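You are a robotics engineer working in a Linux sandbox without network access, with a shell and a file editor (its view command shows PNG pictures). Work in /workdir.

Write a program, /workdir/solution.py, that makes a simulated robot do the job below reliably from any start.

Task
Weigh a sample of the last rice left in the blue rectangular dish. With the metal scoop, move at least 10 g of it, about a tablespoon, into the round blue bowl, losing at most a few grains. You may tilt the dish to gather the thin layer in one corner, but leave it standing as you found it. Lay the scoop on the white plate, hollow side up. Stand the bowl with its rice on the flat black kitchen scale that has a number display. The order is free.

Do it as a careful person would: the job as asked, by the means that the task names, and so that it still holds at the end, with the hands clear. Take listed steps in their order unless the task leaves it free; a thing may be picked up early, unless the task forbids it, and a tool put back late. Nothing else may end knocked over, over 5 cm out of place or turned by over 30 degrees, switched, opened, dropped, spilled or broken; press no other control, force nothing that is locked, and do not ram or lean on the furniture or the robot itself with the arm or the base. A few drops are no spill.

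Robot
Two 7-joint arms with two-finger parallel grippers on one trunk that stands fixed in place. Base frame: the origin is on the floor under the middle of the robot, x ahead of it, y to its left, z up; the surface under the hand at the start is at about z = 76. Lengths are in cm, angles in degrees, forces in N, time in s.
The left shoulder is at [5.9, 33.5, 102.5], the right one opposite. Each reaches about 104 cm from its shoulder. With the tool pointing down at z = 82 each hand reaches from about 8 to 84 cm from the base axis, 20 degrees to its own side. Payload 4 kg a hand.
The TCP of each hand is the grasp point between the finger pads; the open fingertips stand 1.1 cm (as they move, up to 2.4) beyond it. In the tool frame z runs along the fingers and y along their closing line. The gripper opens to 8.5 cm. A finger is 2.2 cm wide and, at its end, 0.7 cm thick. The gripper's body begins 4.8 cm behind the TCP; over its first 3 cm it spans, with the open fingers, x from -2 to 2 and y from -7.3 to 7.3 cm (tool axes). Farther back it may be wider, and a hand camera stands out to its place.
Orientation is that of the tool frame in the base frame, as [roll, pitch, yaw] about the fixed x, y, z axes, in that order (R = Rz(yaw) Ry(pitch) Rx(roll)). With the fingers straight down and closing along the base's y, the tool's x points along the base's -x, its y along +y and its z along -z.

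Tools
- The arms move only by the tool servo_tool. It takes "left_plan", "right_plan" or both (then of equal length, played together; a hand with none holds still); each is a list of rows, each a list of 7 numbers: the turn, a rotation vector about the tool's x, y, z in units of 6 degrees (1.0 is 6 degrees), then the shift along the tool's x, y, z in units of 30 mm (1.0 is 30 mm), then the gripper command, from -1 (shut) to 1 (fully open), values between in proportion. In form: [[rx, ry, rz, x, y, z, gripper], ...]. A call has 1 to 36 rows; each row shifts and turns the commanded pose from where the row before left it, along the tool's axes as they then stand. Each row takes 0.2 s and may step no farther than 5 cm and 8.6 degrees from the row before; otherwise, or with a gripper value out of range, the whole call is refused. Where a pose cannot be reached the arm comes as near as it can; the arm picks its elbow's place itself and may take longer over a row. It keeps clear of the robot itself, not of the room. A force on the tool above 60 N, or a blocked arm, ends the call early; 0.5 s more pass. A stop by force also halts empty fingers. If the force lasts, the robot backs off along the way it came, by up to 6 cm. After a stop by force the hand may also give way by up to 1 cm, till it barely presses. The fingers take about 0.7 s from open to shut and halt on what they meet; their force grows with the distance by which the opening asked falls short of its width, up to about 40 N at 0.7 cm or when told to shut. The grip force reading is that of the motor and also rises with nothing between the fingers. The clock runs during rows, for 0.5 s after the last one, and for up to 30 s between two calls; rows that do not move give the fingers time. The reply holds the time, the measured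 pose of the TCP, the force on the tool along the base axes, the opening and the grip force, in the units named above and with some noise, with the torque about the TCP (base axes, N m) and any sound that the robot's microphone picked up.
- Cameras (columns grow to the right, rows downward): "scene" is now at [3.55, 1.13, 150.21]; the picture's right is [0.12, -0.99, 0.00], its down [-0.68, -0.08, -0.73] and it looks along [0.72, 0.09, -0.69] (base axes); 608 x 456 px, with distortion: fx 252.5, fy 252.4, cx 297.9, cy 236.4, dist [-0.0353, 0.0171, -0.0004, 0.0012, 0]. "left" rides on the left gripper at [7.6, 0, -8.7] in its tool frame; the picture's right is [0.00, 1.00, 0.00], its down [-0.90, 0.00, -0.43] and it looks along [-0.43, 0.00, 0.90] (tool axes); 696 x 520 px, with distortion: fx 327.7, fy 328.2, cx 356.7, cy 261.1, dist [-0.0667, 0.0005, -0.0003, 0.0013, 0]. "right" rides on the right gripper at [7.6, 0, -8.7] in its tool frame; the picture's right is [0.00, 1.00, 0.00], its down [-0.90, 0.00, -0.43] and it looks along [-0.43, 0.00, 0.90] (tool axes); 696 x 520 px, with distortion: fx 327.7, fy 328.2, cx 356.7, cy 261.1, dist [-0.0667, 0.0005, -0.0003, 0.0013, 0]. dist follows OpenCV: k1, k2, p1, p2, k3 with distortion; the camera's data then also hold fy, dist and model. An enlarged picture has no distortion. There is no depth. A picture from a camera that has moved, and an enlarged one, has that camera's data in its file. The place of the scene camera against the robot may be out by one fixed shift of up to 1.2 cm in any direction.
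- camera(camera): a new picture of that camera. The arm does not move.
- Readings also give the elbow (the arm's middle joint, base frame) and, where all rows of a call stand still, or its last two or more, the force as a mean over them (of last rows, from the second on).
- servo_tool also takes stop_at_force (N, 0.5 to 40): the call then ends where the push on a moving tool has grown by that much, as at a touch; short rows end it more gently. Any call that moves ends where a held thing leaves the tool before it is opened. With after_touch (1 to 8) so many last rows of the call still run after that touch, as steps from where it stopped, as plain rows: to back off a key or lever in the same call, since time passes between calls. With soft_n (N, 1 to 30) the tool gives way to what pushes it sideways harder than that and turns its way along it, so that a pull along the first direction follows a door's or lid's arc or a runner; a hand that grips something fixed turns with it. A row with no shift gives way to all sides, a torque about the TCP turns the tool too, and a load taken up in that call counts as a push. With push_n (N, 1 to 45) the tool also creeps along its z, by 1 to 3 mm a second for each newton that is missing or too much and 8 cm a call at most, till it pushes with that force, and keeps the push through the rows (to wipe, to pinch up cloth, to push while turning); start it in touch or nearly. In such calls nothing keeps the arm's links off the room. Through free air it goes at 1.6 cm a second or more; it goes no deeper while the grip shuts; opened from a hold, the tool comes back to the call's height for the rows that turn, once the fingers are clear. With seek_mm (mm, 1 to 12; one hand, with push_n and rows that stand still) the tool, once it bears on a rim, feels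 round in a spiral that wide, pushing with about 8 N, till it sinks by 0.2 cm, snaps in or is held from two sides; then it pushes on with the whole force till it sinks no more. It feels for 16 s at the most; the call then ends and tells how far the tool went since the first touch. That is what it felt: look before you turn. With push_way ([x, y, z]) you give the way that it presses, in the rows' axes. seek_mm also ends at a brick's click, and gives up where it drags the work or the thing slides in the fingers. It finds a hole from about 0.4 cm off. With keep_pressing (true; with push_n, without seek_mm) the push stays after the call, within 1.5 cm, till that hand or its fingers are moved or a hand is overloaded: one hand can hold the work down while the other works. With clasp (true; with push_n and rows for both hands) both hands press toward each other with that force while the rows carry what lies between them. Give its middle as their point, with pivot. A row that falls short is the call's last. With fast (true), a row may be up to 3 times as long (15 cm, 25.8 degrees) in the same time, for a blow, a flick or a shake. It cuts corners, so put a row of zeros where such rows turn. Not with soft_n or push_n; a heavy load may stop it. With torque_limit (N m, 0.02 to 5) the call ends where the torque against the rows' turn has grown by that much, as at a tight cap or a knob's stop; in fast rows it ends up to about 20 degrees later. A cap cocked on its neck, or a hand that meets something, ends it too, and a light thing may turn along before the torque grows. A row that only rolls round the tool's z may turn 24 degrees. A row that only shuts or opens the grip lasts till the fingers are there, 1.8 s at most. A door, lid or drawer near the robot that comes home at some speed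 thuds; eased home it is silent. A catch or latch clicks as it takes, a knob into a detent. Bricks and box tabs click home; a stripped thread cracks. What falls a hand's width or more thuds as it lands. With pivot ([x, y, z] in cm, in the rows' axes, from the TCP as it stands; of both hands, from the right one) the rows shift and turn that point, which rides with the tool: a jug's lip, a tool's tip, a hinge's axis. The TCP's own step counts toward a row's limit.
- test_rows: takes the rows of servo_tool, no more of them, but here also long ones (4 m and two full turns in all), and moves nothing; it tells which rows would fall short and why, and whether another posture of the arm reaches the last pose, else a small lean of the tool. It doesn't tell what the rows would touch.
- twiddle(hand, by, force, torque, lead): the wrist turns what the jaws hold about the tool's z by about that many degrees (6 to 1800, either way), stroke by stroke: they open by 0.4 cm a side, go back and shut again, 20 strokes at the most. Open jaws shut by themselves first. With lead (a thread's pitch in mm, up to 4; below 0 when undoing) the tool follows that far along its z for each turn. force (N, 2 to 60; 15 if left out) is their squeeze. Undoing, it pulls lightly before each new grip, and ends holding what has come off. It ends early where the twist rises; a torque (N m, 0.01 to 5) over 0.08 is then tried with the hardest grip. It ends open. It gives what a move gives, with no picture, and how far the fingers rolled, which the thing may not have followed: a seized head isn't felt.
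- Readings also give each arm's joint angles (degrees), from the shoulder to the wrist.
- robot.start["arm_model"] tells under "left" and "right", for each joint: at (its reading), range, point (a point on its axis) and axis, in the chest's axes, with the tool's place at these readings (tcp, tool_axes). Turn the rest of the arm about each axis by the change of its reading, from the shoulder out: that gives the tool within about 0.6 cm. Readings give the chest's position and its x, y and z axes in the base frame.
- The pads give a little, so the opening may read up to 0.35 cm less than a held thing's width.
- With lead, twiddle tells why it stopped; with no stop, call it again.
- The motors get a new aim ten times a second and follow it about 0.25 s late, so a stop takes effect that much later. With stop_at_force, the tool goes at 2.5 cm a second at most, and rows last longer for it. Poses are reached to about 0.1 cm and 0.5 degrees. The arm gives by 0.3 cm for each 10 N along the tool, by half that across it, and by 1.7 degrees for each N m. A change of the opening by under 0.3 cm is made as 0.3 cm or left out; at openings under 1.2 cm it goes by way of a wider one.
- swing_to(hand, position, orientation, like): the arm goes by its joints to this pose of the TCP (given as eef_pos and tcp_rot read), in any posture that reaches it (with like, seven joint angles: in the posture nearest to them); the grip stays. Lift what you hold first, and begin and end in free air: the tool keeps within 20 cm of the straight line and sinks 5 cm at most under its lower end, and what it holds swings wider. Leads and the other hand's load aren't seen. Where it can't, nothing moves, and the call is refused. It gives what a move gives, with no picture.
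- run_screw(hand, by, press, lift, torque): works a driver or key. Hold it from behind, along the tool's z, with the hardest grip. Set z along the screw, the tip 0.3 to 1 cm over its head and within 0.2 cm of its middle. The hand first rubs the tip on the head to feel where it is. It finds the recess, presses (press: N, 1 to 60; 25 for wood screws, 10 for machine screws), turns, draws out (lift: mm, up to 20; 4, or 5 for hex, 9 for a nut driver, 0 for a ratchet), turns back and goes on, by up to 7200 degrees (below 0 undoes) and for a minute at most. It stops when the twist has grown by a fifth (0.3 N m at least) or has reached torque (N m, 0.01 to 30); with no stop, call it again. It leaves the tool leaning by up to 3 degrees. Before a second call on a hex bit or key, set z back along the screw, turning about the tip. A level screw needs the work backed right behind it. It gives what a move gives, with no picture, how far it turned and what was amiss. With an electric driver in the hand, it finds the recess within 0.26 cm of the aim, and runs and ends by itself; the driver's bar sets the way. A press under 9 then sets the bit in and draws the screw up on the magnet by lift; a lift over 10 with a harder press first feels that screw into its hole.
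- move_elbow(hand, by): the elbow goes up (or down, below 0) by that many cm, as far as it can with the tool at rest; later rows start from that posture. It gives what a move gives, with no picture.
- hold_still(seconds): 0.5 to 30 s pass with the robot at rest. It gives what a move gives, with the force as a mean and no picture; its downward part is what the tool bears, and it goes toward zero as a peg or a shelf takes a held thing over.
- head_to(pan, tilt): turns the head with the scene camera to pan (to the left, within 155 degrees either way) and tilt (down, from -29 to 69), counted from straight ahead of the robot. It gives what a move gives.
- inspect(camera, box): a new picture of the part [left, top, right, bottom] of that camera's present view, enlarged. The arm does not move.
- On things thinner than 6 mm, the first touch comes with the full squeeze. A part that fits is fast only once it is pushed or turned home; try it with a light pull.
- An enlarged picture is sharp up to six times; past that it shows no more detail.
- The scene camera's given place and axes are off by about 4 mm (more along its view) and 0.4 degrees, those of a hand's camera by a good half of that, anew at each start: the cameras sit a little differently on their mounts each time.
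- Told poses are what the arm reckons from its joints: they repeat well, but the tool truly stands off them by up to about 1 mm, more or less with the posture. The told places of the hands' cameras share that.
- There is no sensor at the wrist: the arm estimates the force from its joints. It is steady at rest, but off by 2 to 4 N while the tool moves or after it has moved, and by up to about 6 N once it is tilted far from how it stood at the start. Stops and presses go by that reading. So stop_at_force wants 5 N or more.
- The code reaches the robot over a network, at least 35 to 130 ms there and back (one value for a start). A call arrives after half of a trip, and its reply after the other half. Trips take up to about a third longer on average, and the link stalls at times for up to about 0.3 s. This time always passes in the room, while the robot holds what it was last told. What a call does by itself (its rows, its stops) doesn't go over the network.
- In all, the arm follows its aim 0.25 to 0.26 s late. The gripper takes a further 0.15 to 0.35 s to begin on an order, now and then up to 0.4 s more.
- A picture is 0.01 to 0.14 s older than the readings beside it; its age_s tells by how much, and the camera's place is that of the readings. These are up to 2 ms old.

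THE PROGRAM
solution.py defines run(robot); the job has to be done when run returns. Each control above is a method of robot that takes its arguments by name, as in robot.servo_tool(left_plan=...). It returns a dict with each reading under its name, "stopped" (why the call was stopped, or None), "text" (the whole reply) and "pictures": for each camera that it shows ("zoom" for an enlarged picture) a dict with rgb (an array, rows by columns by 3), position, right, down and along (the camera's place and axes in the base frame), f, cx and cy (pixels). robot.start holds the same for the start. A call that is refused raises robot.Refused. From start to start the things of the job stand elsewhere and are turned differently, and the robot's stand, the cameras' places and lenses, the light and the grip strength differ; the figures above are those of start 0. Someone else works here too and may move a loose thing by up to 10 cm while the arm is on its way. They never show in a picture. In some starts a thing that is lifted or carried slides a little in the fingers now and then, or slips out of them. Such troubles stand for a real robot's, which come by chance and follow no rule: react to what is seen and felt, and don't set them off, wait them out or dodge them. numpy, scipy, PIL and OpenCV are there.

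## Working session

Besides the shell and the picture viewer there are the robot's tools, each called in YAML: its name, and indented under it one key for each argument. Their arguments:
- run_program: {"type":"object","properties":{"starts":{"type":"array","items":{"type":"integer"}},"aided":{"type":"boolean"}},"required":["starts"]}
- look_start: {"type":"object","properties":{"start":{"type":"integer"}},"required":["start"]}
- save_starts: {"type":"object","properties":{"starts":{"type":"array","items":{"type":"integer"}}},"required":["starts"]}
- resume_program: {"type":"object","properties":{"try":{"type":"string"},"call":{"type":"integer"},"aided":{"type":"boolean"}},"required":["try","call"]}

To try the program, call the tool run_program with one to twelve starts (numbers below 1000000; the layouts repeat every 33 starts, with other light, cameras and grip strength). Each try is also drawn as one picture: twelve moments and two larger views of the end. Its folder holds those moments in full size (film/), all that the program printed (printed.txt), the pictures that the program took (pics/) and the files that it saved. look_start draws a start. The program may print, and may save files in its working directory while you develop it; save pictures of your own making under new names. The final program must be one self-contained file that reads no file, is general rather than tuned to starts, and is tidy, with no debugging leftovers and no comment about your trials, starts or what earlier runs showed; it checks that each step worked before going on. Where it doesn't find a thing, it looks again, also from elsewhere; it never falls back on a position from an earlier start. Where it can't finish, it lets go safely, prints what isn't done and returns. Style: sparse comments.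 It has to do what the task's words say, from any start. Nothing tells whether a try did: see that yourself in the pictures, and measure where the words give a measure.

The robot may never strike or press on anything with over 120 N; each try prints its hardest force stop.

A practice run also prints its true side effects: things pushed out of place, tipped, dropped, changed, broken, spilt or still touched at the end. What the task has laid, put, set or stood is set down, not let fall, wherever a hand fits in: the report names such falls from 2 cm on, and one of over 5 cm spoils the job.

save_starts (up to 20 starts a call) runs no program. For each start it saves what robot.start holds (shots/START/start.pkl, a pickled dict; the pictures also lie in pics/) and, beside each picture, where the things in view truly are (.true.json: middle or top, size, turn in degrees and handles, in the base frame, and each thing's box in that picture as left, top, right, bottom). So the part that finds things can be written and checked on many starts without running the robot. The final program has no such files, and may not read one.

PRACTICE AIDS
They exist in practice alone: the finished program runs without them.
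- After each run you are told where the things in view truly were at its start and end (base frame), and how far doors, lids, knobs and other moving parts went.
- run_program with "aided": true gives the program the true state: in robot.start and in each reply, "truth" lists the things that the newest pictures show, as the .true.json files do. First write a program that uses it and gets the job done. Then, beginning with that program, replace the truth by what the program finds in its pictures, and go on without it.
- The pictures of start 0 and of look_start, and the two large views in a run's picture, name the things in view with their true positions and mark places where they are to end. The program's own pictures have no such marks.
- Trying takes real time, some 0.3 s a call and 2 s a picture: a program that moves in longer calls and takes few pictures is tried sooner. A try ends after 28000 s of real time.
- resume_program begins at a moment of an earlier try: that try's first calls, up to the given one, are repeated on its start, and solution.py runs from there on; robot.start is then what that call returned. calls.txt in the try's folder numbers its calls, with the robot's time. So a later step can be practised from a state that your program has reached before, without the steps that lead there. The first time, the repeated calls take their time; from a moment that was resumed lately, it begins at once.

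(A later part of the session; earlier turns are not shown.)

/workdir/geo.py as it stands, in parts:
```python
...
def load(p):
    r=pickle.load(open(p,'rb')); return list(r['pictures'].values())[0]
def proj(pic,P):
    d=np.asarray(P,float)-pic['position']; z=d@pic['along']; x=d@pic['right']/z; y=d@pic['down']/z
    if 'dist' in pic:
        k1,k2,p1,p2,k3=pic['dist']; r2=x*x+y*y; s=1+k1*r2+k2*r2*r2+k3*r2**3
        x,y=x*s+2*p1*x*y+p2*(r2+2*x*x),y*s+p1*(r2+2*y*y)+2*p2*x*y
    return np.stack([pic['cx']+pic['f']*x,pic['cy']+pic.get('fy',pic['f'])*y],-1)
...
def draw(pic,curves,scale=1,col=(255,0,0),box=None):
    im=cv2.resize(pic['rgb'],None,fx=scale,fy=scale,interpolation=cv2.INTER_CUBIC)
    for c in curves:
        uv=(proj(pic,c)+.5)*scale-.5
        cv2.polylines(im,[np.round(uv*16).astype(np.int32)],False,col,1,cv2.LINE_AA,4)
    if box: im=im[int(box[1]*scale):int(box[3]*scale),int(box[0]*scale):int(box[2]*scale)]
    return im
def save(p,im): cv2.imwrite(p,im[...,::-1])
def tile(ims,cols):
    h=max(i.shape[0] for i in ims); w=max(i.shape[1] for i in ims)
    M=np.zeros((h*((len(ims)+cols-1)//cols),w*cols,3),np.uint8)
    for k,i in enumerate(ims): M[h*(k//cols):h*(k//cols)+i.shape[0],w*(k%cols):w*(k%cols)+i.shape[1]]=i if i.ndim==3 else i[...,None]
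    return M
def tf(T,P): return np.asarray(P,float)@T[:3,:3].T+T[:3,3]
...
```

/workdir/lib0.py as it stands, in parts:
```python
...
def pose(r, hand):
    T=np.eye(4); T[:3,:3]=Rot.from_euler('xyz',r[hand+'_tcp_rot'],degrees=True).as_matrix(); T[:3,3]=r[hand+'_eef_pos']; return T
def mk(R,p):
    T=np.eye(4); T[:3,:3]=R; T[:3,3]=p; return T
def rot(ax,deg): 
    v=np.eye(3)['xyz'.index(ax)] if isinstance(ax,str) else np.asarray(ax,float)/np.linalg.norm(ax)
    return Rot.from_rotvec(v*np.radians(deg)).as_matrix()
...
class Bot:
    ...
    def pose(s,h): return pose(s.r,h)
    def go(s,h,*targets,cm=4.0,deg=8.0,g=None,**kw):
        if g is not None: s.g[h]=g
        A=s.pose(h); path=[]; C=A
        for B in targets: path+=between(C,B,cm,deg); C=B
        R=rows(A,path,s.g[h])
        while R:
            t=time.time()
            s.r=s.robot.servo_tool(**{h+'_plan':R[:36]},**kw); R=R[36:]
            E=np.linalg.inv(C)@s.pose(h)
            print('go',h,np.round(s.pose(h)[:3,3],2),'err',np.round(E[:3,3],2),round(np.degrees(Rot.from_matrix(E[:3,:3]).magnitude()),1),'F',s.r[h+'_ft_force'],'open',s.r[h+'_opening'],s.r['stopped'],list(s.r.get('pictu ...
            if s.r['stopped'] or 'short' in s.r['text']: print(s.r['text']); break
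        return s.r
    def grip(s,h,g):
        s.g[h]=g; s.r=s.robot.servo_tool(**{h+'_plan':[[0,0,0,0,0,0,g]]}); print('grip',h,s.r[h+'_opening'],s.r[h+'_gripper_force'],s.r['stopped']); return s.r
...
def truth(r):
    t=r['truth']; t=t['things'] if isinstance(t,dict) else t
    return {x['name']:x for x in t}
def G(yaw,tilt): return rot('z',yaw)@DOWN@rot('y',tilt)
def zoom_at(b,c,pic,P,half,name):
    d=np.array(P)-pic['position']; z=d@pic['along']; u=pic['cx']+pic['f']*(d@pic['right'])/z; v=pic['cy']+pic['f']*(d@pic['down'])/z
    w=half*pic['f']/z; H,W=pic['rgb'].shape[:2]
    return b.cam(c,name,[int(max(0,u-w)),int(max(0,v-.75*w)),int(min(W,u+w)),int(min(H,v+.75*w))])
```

View /workdir/v/a.png

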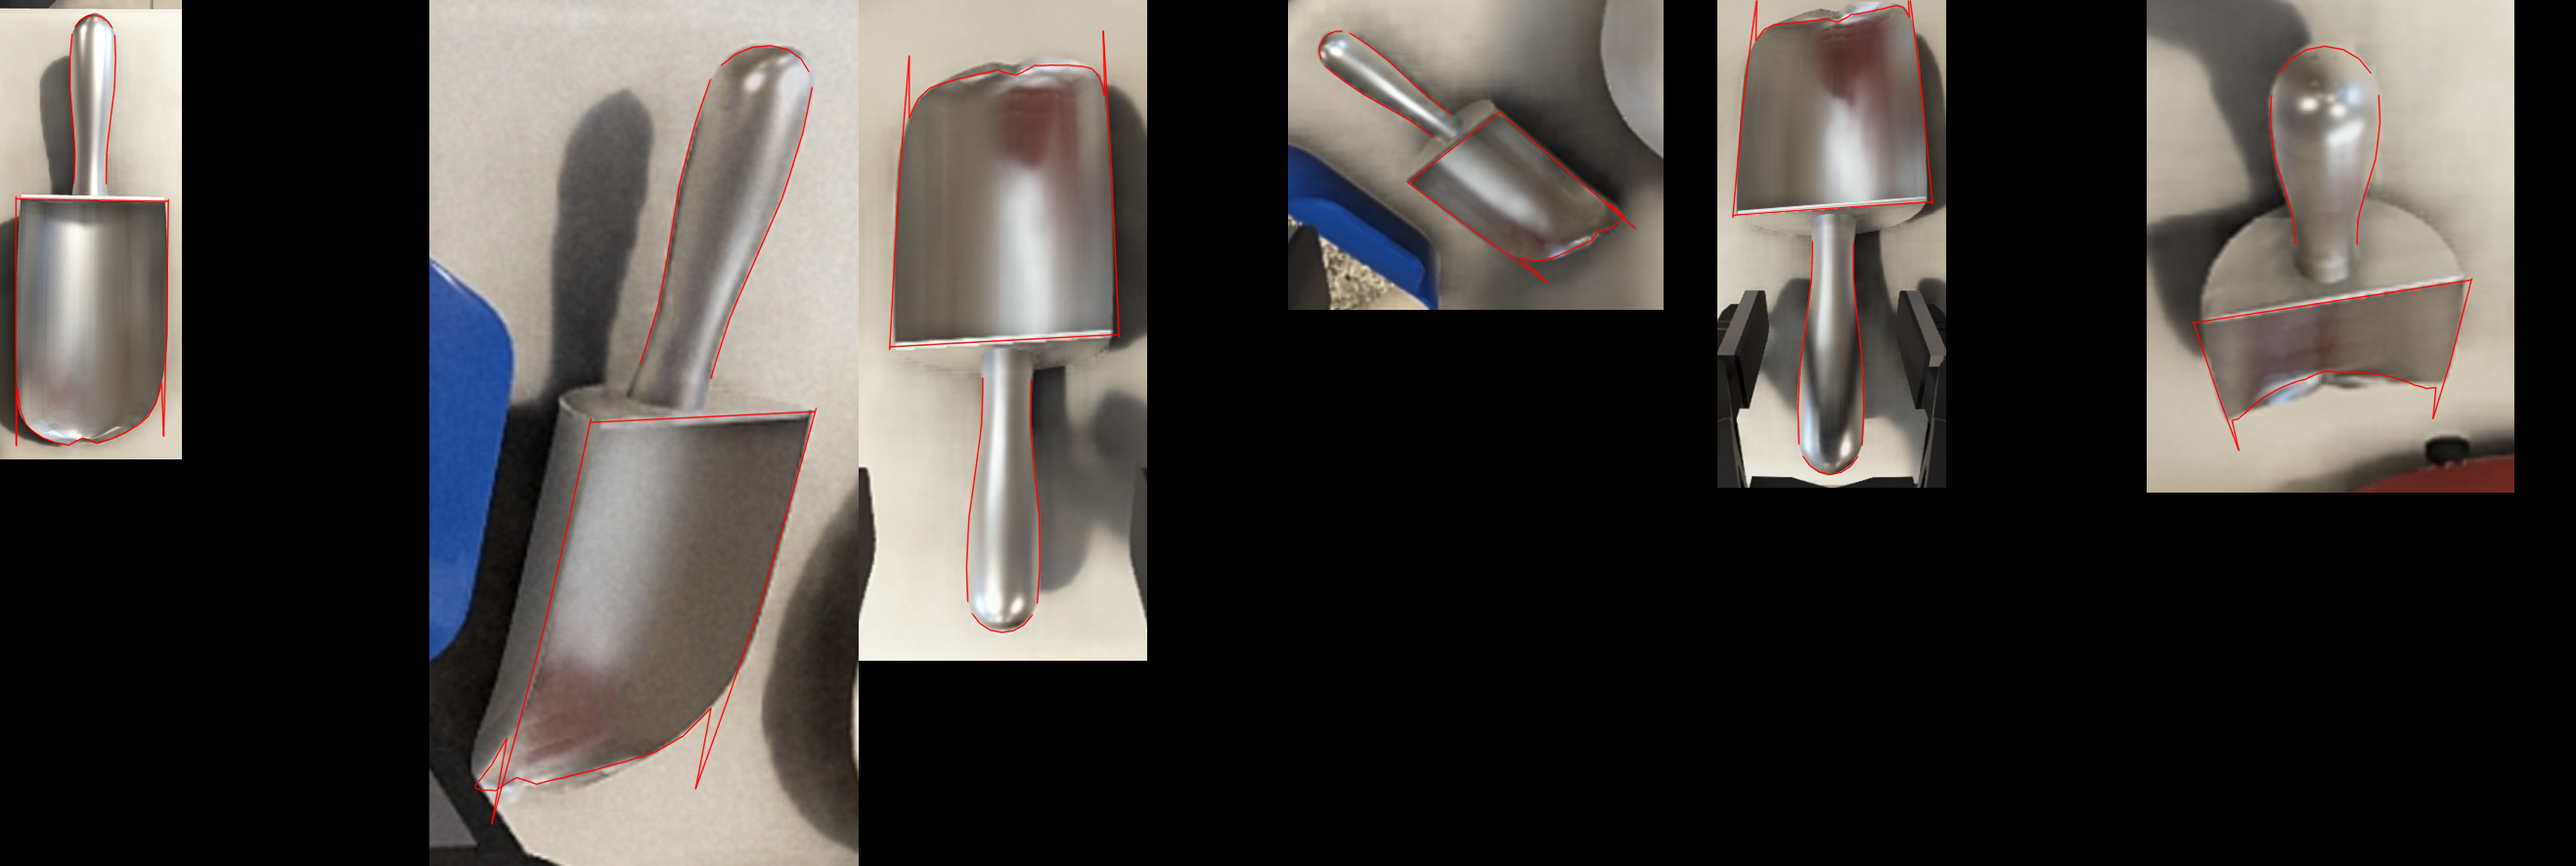

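```bash
cd /workdir; cat > fitscoop.py <<'EOF'
from geo import *
from scipy.optimize import least_squares
from scipy.interpolate import CubicSpline
np.set_printoptions(precision=2,suppress=True,linewidth=150)
XS=np.array([12.9,12.2,11,9.5,8,6,3,0]); YS=np.array([0,.8,1.5])
HX=np.array([0,-1,-2.5,-4,-5.5,-7,-8,-8.7])
def side_of(s):
    return np.r_[np.c_[s[0:3],YS,s[3:6]],np.c_[XS,s[6:14],s[14:22]]]
def model(s,eye):
    side=side_of(s); z0,sl,HL=s[22:25]; hr=s[25:33]
    rim=np.r_[(side*[1,-1,1])[::-1],side[1:]]; rim=CubicSpline(np.arange(21),rim,bc_type='natural')(np.linspace(0,20,81))
    top=np.linspace(rim[0],rim[-1],12)+[0.1,0,0]
    hx=np.linspace(-0.8,-8.0,15); r=np.interp(-hx,-HX,hr); C=np.c_[hx,0*hx,z0-sl*hx]; ax=np.array([1,0,-sl]);ax/=np.linalg.norm(ax)
    n=np.cross(ax,C-eye); n/=np.linalg.norm(n,axis=1)[:,None]
    E=np.array([-HL+hr[-1],0,z0+sl*(HL-hr[-1])]); v=E-eye; v/=np.linalg.norm(v); u=np.cross(v,n[-1]); u*=-np.sign(u@ax)
    t=np.radians(np.linspace(-60,60,7))[:,None]
    return [rim,top,C+n*r[:,None],C-n*r[:,None],E+hr[-1]*(np.cos(t)*u+np.sin(t)*n[-1])]
def T6(p): return mk(Rot.from_euler('xyz',p[3:6],degrees=True).as_matrix(),p[:3])
def pts(pic,T,s):
    eye=tf(np.linalg.inv(T),pic['position']); U=[];N=[]
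    for c in model(s,eye):
        uv=proj(pic,tf(T,c)); t=np.gradient(uv,axis=0); t/=np.linalg.norm(t,axis=1)[:,None]+1e-9
        U.append(uv);N.append(np.c_[-t[:,1],t[:,0]])
    return np.vstack(U),np.vstack(N)
def search(im,U,N,w):
    o=np.arange(-w-1,w+1.01,.5); P=U[:,None]+N[:,None]*o[None,:,None]
    v=cv2.remap(im,P[...,0].astype('f'),P[...,1].astype('f'),cv2.INTER_LINEAR)
    g=np.linalg.norm(v[:,4:]-v[:,:-4],axis=-1)*np.exp(-.5*(o[2:-2]/w)**2); k=g.argmax(1)
    return U+N*o[2:-2][k][:,None],np.clip(g.max(1)/25,0,1)
if __name__=='__main__':
    R4='runs/004_start6/'
    files=['runs/003_start6/sc_topz.pkl',R4+'di_top.pkl',R4+'pre.pkl','runs/003_start6/sc_side.pkl',R4+'at.pkl','runs/003_start6/sc_back.pkl',R4+'s_scoop_a.pkl',R4+'s_scoop_b.pkl',R4+'s_scoop_c.pkl',R4+'held.pkl',R4+'r_scoop.pkl']
    pics=[load(f) for f in files]; ims=[cv2.GaussianBlur(p['rgb'].astype('f'),(0,0),.7) for p in pics]
    TC=[T6(np.array(v)) for v in [[52.07,17.94,99.98,-179.8,-40,-90.1],[54.95,18.06,99.98,-132.3,-29.9,-118.5],[45.01,18.04,100.04,130.7,-28.3,-61.1],[52.07,17.94,99.98,-179.8,-40,-90.1],[55.92,18.08,100.05,179.5,-40.1,-89.3]]]
    s0=np.r_[13.6,13.6,13.4,0.05,.15,.35, 2.1,2.6,3.05,3.4,3.55,3.6,3.6,3.58, .65,1.05,1.7,2.4,2.9,3.2,3.3,3.33, 1.85,.11,9.0,.85,.78,.8,.97,1.1,1.12,1.06,1.0]
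    p0=np.r_[57.85,26.55,76.03,-10,0,0]
    TG=T6(np.array([52.98,26.88,79.05,179.7,-39.9,-.1])); H0=np.linalg.inv(TG)@T6(p0)
    x0=np.r_[s0,p0,np.zeros(18),np.zeros(6),[4,5,4,4,4]]; sig=np.r_[[.5]*22,.3,.05,.5,[.2]*8,.5,.5,.02,3,.5,2,[.15]*12,.8,.8,.8,.3,.3,.3,[.2]*3,3,1,2,[2]*5]
    which=[0,1,0,0,0,0,2,2,2,0,1]
    def cam(i,x):
        p=dict(pics[i]); c=x[39+6*which[i]:][:6]; B=np.c_[p['right'],p['down'],p['along']]
        p['position']=p['position']+B@c[:3]; B=B@Rot.from_rotvec(np.radians(c[3:])).as_matrix(); p['right'],p['down'],p['along']=B.T; return p
    def TT(i,x):
        if i<6: return T6(x[33:39])
        k=[0,1,2,0,4][i-6]
        return TC[i-6]@mk(rot('y',-x[63+k]),np.zeros(3))@np.linalg.inv(TG)@T6(x[33:39])@T6(x[57:63])
    x=x0.copy()
    for w in [14,10,8,6,5,4,3,3,2,2]:
        obs=[]
        for i in range(len(pics)):
            U,N=pts(cam(i,x),TT(i,x),x[:33]); Q,W=search(ims[i],U,N,w if i>=6 else min(w,4)); obs.append((Q,N,W))
        def res(x):
            S=side_of(x[:33]); S0=side_of(s0)
            return np.concatenate([((pts(cam(i,x),TT(i,x),x[:33])[0]-Q)*N).sum(1)*W for i,(Q,N,W) in enumerate(obs)]+[(x-x0)/sig,np.diff(S-S0,2,axis=0).ravel()/.03])
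        r=least_squares(res,x,loss='soft_l1',f_scale=.7,max_nfev=8); x=r.x; print(w,r.cost)
    print(side_of(x),x[22:25],x[25:33],x[33:39],x[39:57].reshape(3,6),x[57:],sep='\n'); np.save('scoop_s.npy',x[:33])
    out=[]
    for i in range(len(pics)):
        p=cam(i,x);T=TT(i,x); C=[tf(T,c) for c in model(x[:33],tf(np.linalg.inv(T),p['position']))]; uv=proj(p,np.vstack(C)); b=[*np.maximum(uv.min(0)-15,0),*(uv.max(0)+15)]
        im=draw(p,C,3,box=b); im=im if im.shape[0]<im.shape[1] else np.rot90(im); s=min(620/im.shape[1],330/im.shape[0]); out.append(cv2.resize(im,None,fx=s,fy=s,interpolation=cv2.INTER_AREA))
    save('v/a.png',tile(out,3))
EOF
python3 fitscoop.py
```

```text
14 2143.411277974798
10 1398.4090627984383
8 1114.951356766335
6 859.2681828470191
5 765.6791922608154
4 674.5217017372273
3 504.57089033700174
3 489.28406800328776
2 296.9255054198827
2 287.90843648678214
[[13.35  0.    0.14]
 [13.27  0.8   0.31]
 [13.02  1.5   0.59]
 [12.9   2.1   0.99]
 [12.2   2.83  1.46]
 [11.    3.52  2.11]
 [ 9.5   3.71  2.74]
 [ 8.    3.77  3.16]
 [ 6.    3.76  3.35]
 [ 3.    3.7   3.35]
 [ 0.    3.51  3.37]]
[1.88 0.09 8.72]
[0.99 0.79 0.81 0.97 1.09 1.11 1.   1.02]
[ 57.71  26.52  76.03 -10.3    0.39   0.02]
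[[ 0.03 -0.08  0.42 -0.45  0.   -0.13]
 [-0.02  0.21  0.15  0.   -0.2  -0.42]
 [-0.17 -0.55 -1.17 -0.99  0.11 -0.33]]
[ 0.1   0.02 -0.07  1.06 -0.49  0.71  3.86  3.57  4.    4.    3.79]
```

View /workdir/v/a.png

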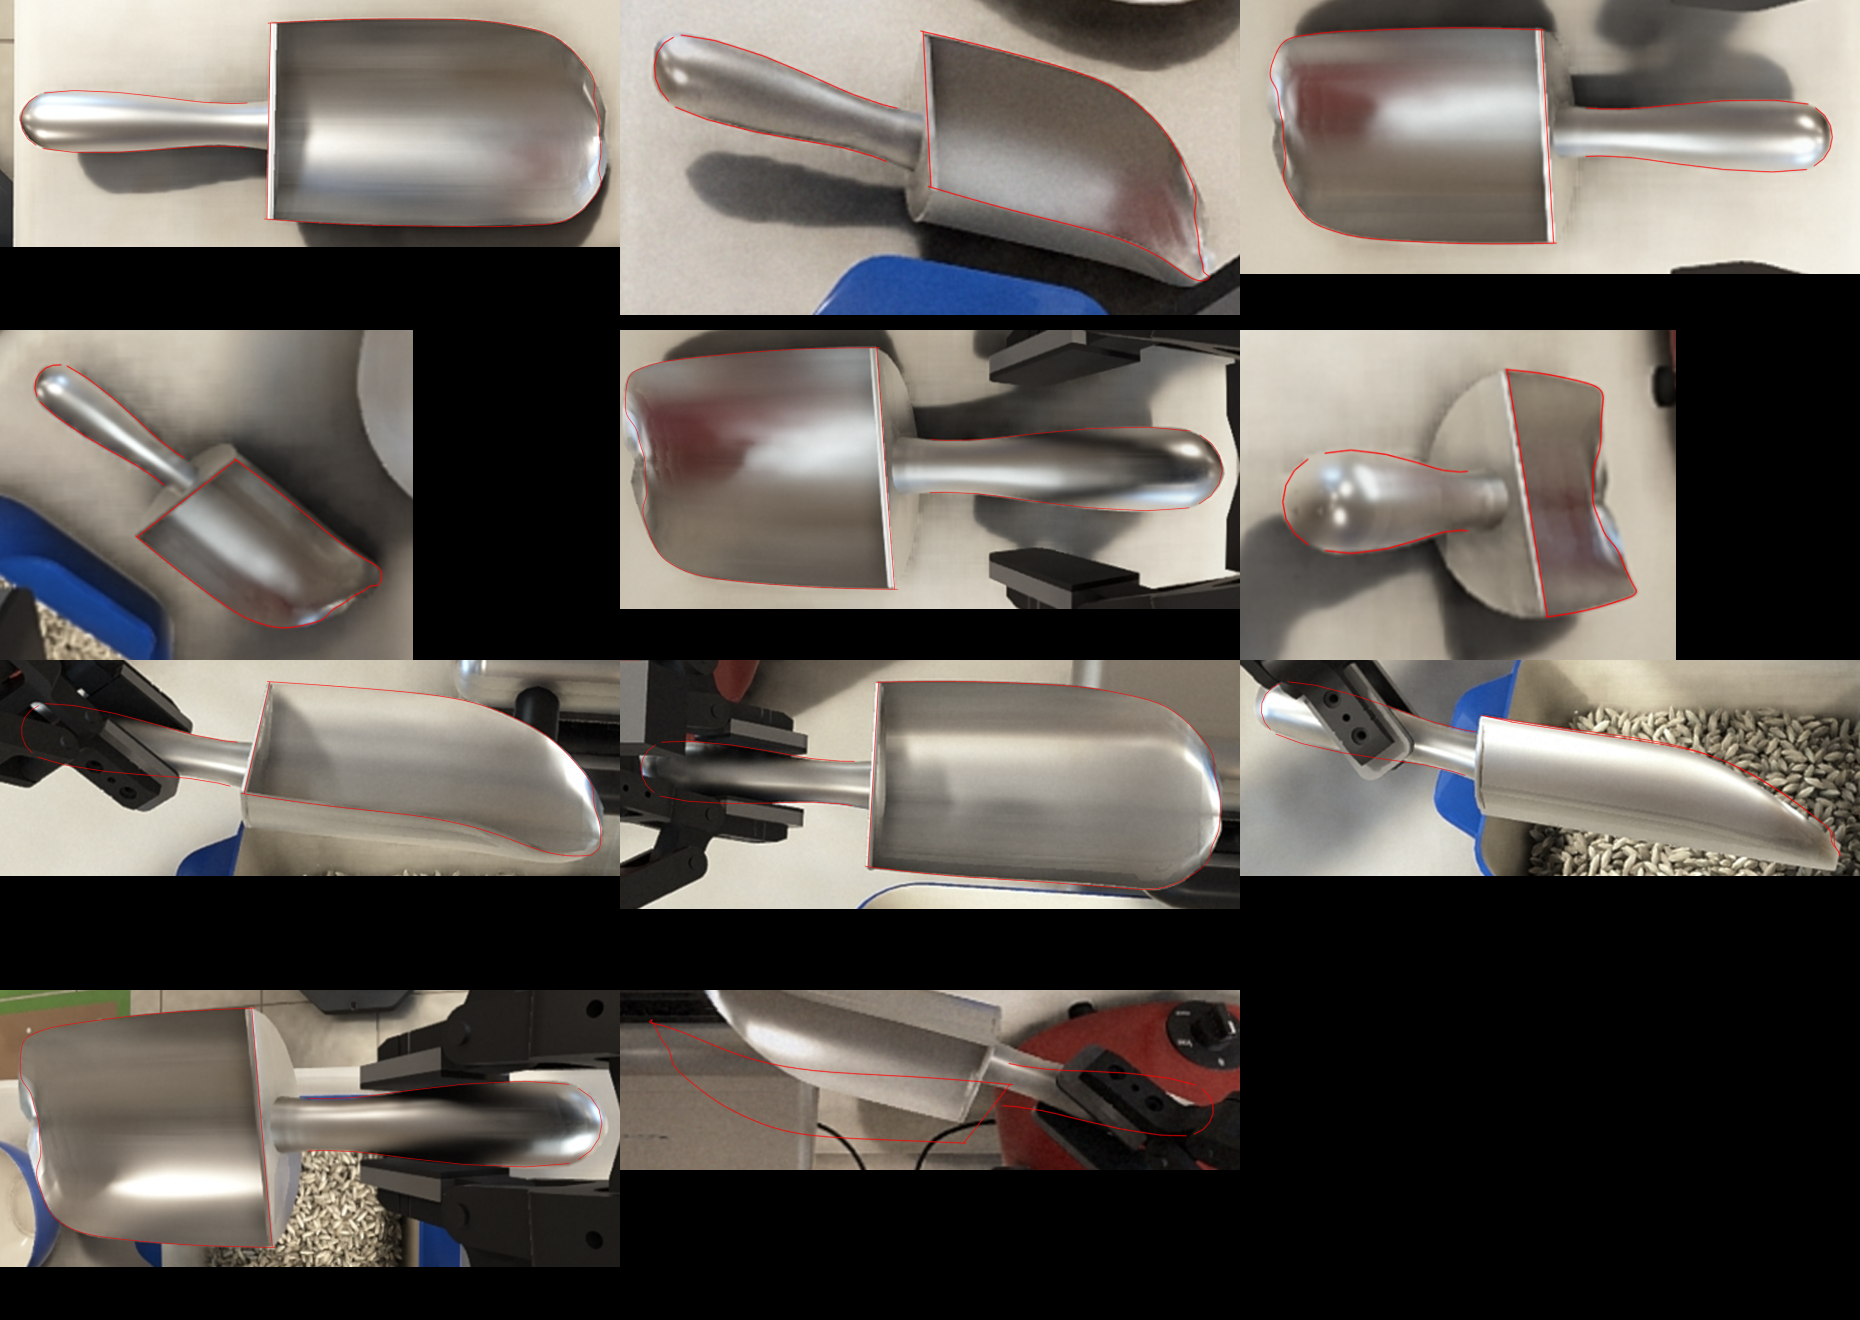

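```bash
cd /workdir; python3 - <<'EOF'
from geo import *
a=np.linspace(0,2*np.pi,80)
prof=[(0,3.6),(0.6,3.7),(2,5.4),(3.5,6.5),(5,7.15),(6.8,7.5)]
out=[]
for f in ['runs/003_start6/bo_front.pkl','runs/004_start6/r_scoop.pkl']:
    p=load(f); c=np.array([60.9,-23,76])
    C=[c+np.c_[r*np.cos(a),r*np.sin(a),z+0*a] for z,r in prof]
    uv=proj(p,np.vstack(C)); b=[*np.maximum(uv.min(0)-15,0),*(uv.max(0)+15)]
    out.append(draw(p,C,4,box=b)); out.append(draw(p,[],4,box=b))
save('v/a.png',tile(out,2))
EOF
```

```text
(no output)
```

View /workdir/v/a.png

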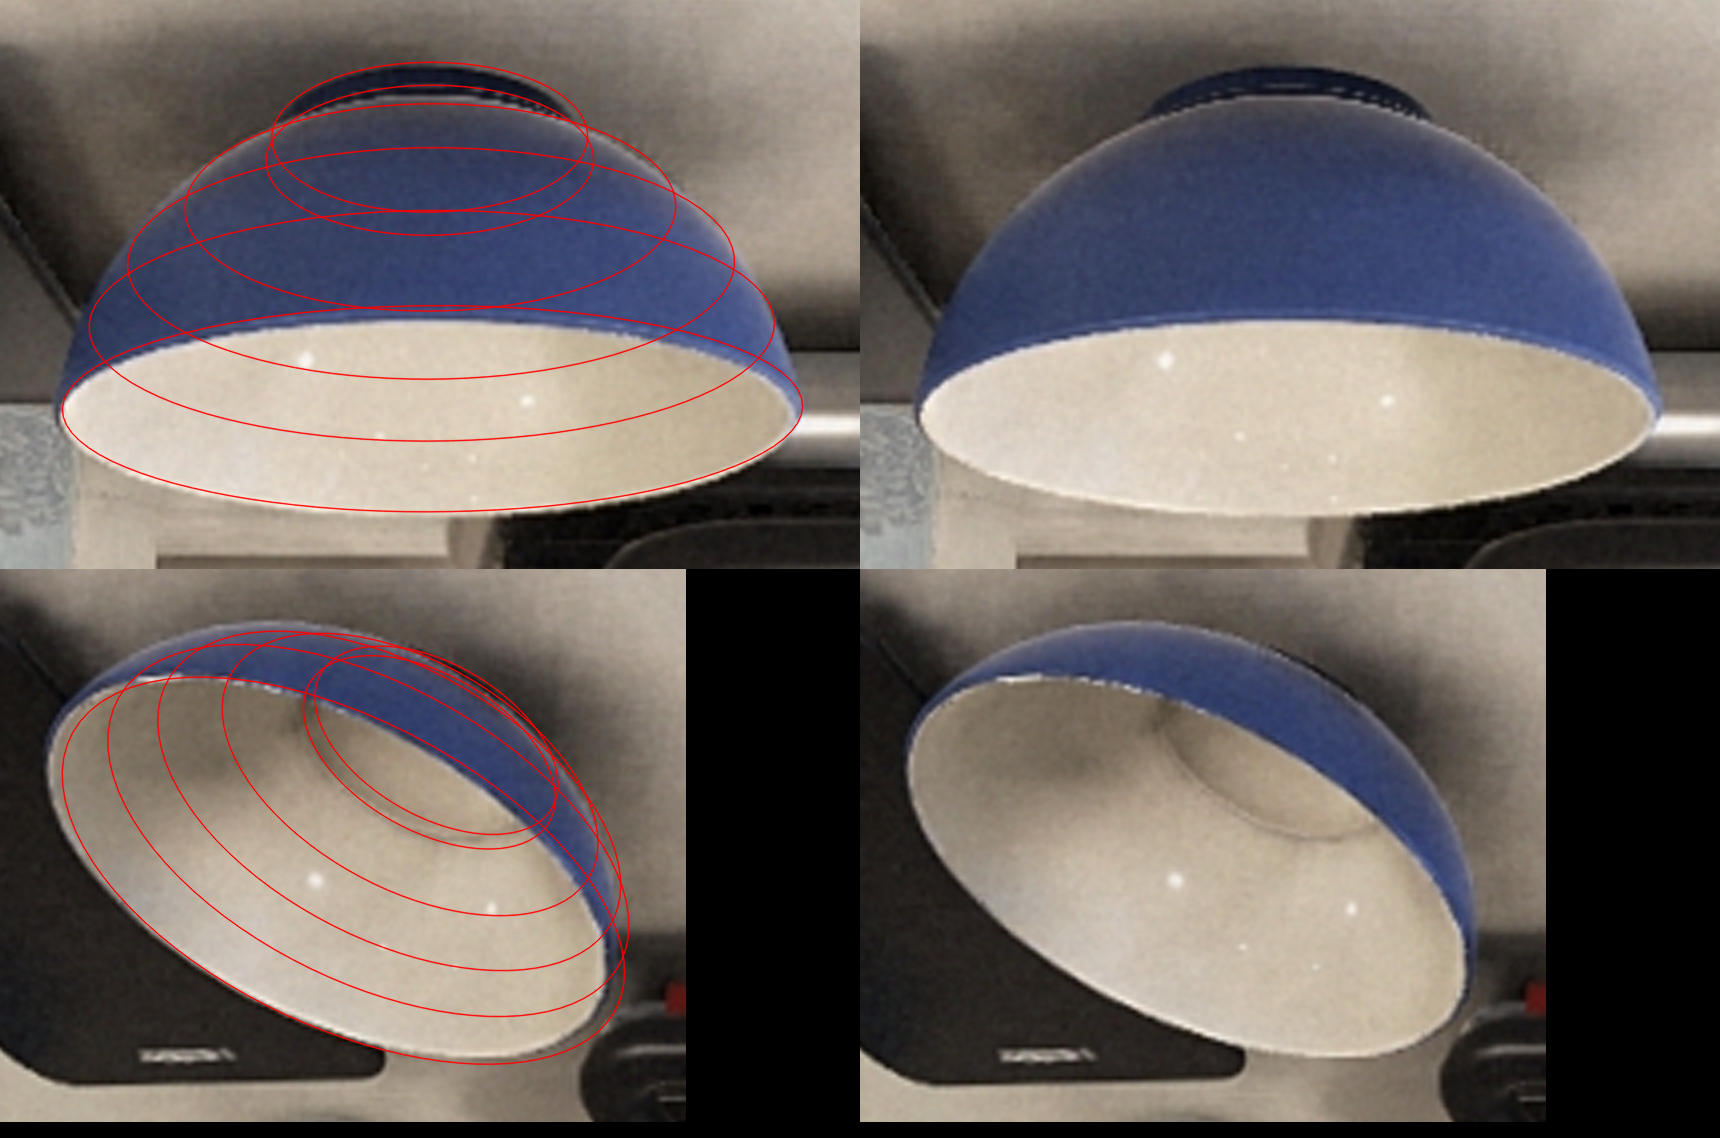

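```bash
cd /workdir; python3 - <<'EOF'
s=open('lib0.py').read()
s=s.replace("'real %.1f'%(time.time()-t))","'real %.1f'%(time.time()-t),s.r[h+'_joint angles'])")
open('lib0.py','w').write(s)
EOF
cat > body.py <<'EOF'
LIP=np.array([13.4,0,0])
def S(lip,az,pitch,roll=0):
    R=rot('z',az)@rot('y',pitch)@rot('x',roll); return mk(R,np.array(lip,float)-R@LIP)
def tr(b,name):
    t=truth(b.r).get(name); 
    if t: print('   ',name,t['centre'],t['yaw'],t['tilt'],t.get('handles'))
def bowl_to_scale(b,bo,pan):
    R=rot('y',-17)@G(-90,0); g=np.array([-7.1,0,5.7])
    p=np.r_[bo[:2],76]+g
    b.go('right',mk(R,p-R[:,2]*5),g=-0.1); b.cam('right','b_pre')
    b.go('right',mk(R,p),cm=2.5); b.grip('right',-1)
    b.go('right',mk(R,p+[0,0,3]),cm=1.5); b.cam('right','b_up'); tr(b,'cereal bowl')
    q=np.array(pan)+g
    b.go('right',mk(R,q+[0,0,1.2]),mk(R,q+[0,0,0.6]),mk(R,q-[0,0,0.1]),cm=3); tr(b,'cereal bowl')
    b.grip('right',-0.1); b.go('right',mk(R,q-R[:,2]*6),mk(G(-40,0),q+[-14,0,12])); b.cam('right','b_end')
    zoom_at(b,'scene',b.robot.start['pictures']['scene'],pan,16,'s_scale')
def run(robot):
    b=Bot(robot); T=truth(robot.start)
    sc=np.array(T['flour scoop']['centre']); di=np.array(T['oven dish']['centre']); bo=np.array(T['cereal bowl']['centre'])
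    pan=np.array([66.6,di[1]-48,77.8]); SP=robot.start['pictures']['scene']
    var={2:0,12:1,7:2}[round(di[1])]
    gam=52; R=G(180,gam); gp=np.array([57.75-2.4,sc[1]-0.05,78.12]); tcp=gp-R[:,2]*0.8
    TS=mk(rot('x',-10),[57.75,sc[1]-0.45,76.03]); TG=mk(R,tcp); H=np.linalg.inv(TS)@TG
    b.go('left',mk(G(90,0),[55,sc[1],100]),mk(G(170,10),[57,sc[1],96]),mk(R,tcp+[1,0,6]),mk(R,tcp+[0,0,2.5]),TG,g=0.1,deg=8.5)
    b.grip('left',-1); b.cam('left','shut'); H=np.linalg.inv(TS)@b.pose('left')
    b.go('left',mk(R,tcp+[1,0,4]),mk(R,tcp+[3,0,10]),cm=3); b.cam('left','lifted'); tr(b,'flour scoop')
    def P(s,h,th,x=0,az=-90): return S([di[0]+x,di[1]-s,76+h],az,th)@H
    b.go('left',P(-3,9,35)); b.cam('left','above'); tr(b,'flour scoop')
    h0=[0.5,0.8,0.6][var]; end=[8.4,8.6,8.0][var]
    b.go('left',P(-3,3,42),cm=3); b.go('left',P(-2.5,h0,42),cm=0.7); b.cam('left','in'); tr(b,'flour scoop')
    b.go('left',P(0,h0,34),P(3,h0,28),P(6,h0,22),P(end,h0,18),cm=0.7,deg=3); b.cam('left','pushed'); tr(b,'flour scoop'); tr(b,'oven dish')
    zoom_at(b,'scene',SP,di,16,'s_pushed')
    b.go('left',P(end+.4,2,13),P(end+.7,4,6),P(end+.9,6.5,-3),P(end,10,-12),cm=0.7,deg=3); b.cam('left','raised'); tr(b,'flour scoop'); tr(b,'oven dish')
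    zoom_at(b,'scene',SP,di+[0,0,4],16,'s_raised')
    if var>0:
        az=-50; d=rot('z',az)[:,0]; c=np.r_[bo[:2],76]
        b.go('right',mk(G(-60,0),[45,-40,100]))
        b.go('left',S(c+[0,0,11],az,-10)@H,cm=2,deg=4); b.cam('left','over'); tr(b,'flour scoop')
        b.go('left',S(c+[0,0,8]-d,az,10)@H,S(c+[0,0,5.5]-d,az,28)@H,S(c+[0,0,4.5]-d,az,42)@H,cm=2,deg=3); b.cam('left','poured'); tr(b,'flour scoop')
        b.go('left',S(c+[0,0,11]-3*d,az,30)@H,P(0,14,10)); zoom_at(b,'scene',SP,bo,12,'s_bowl')
    bowl_to_scale(b,bo,pan)
EOF
cat lib0.py body.py > solution.py
```

```text
(no output)
```

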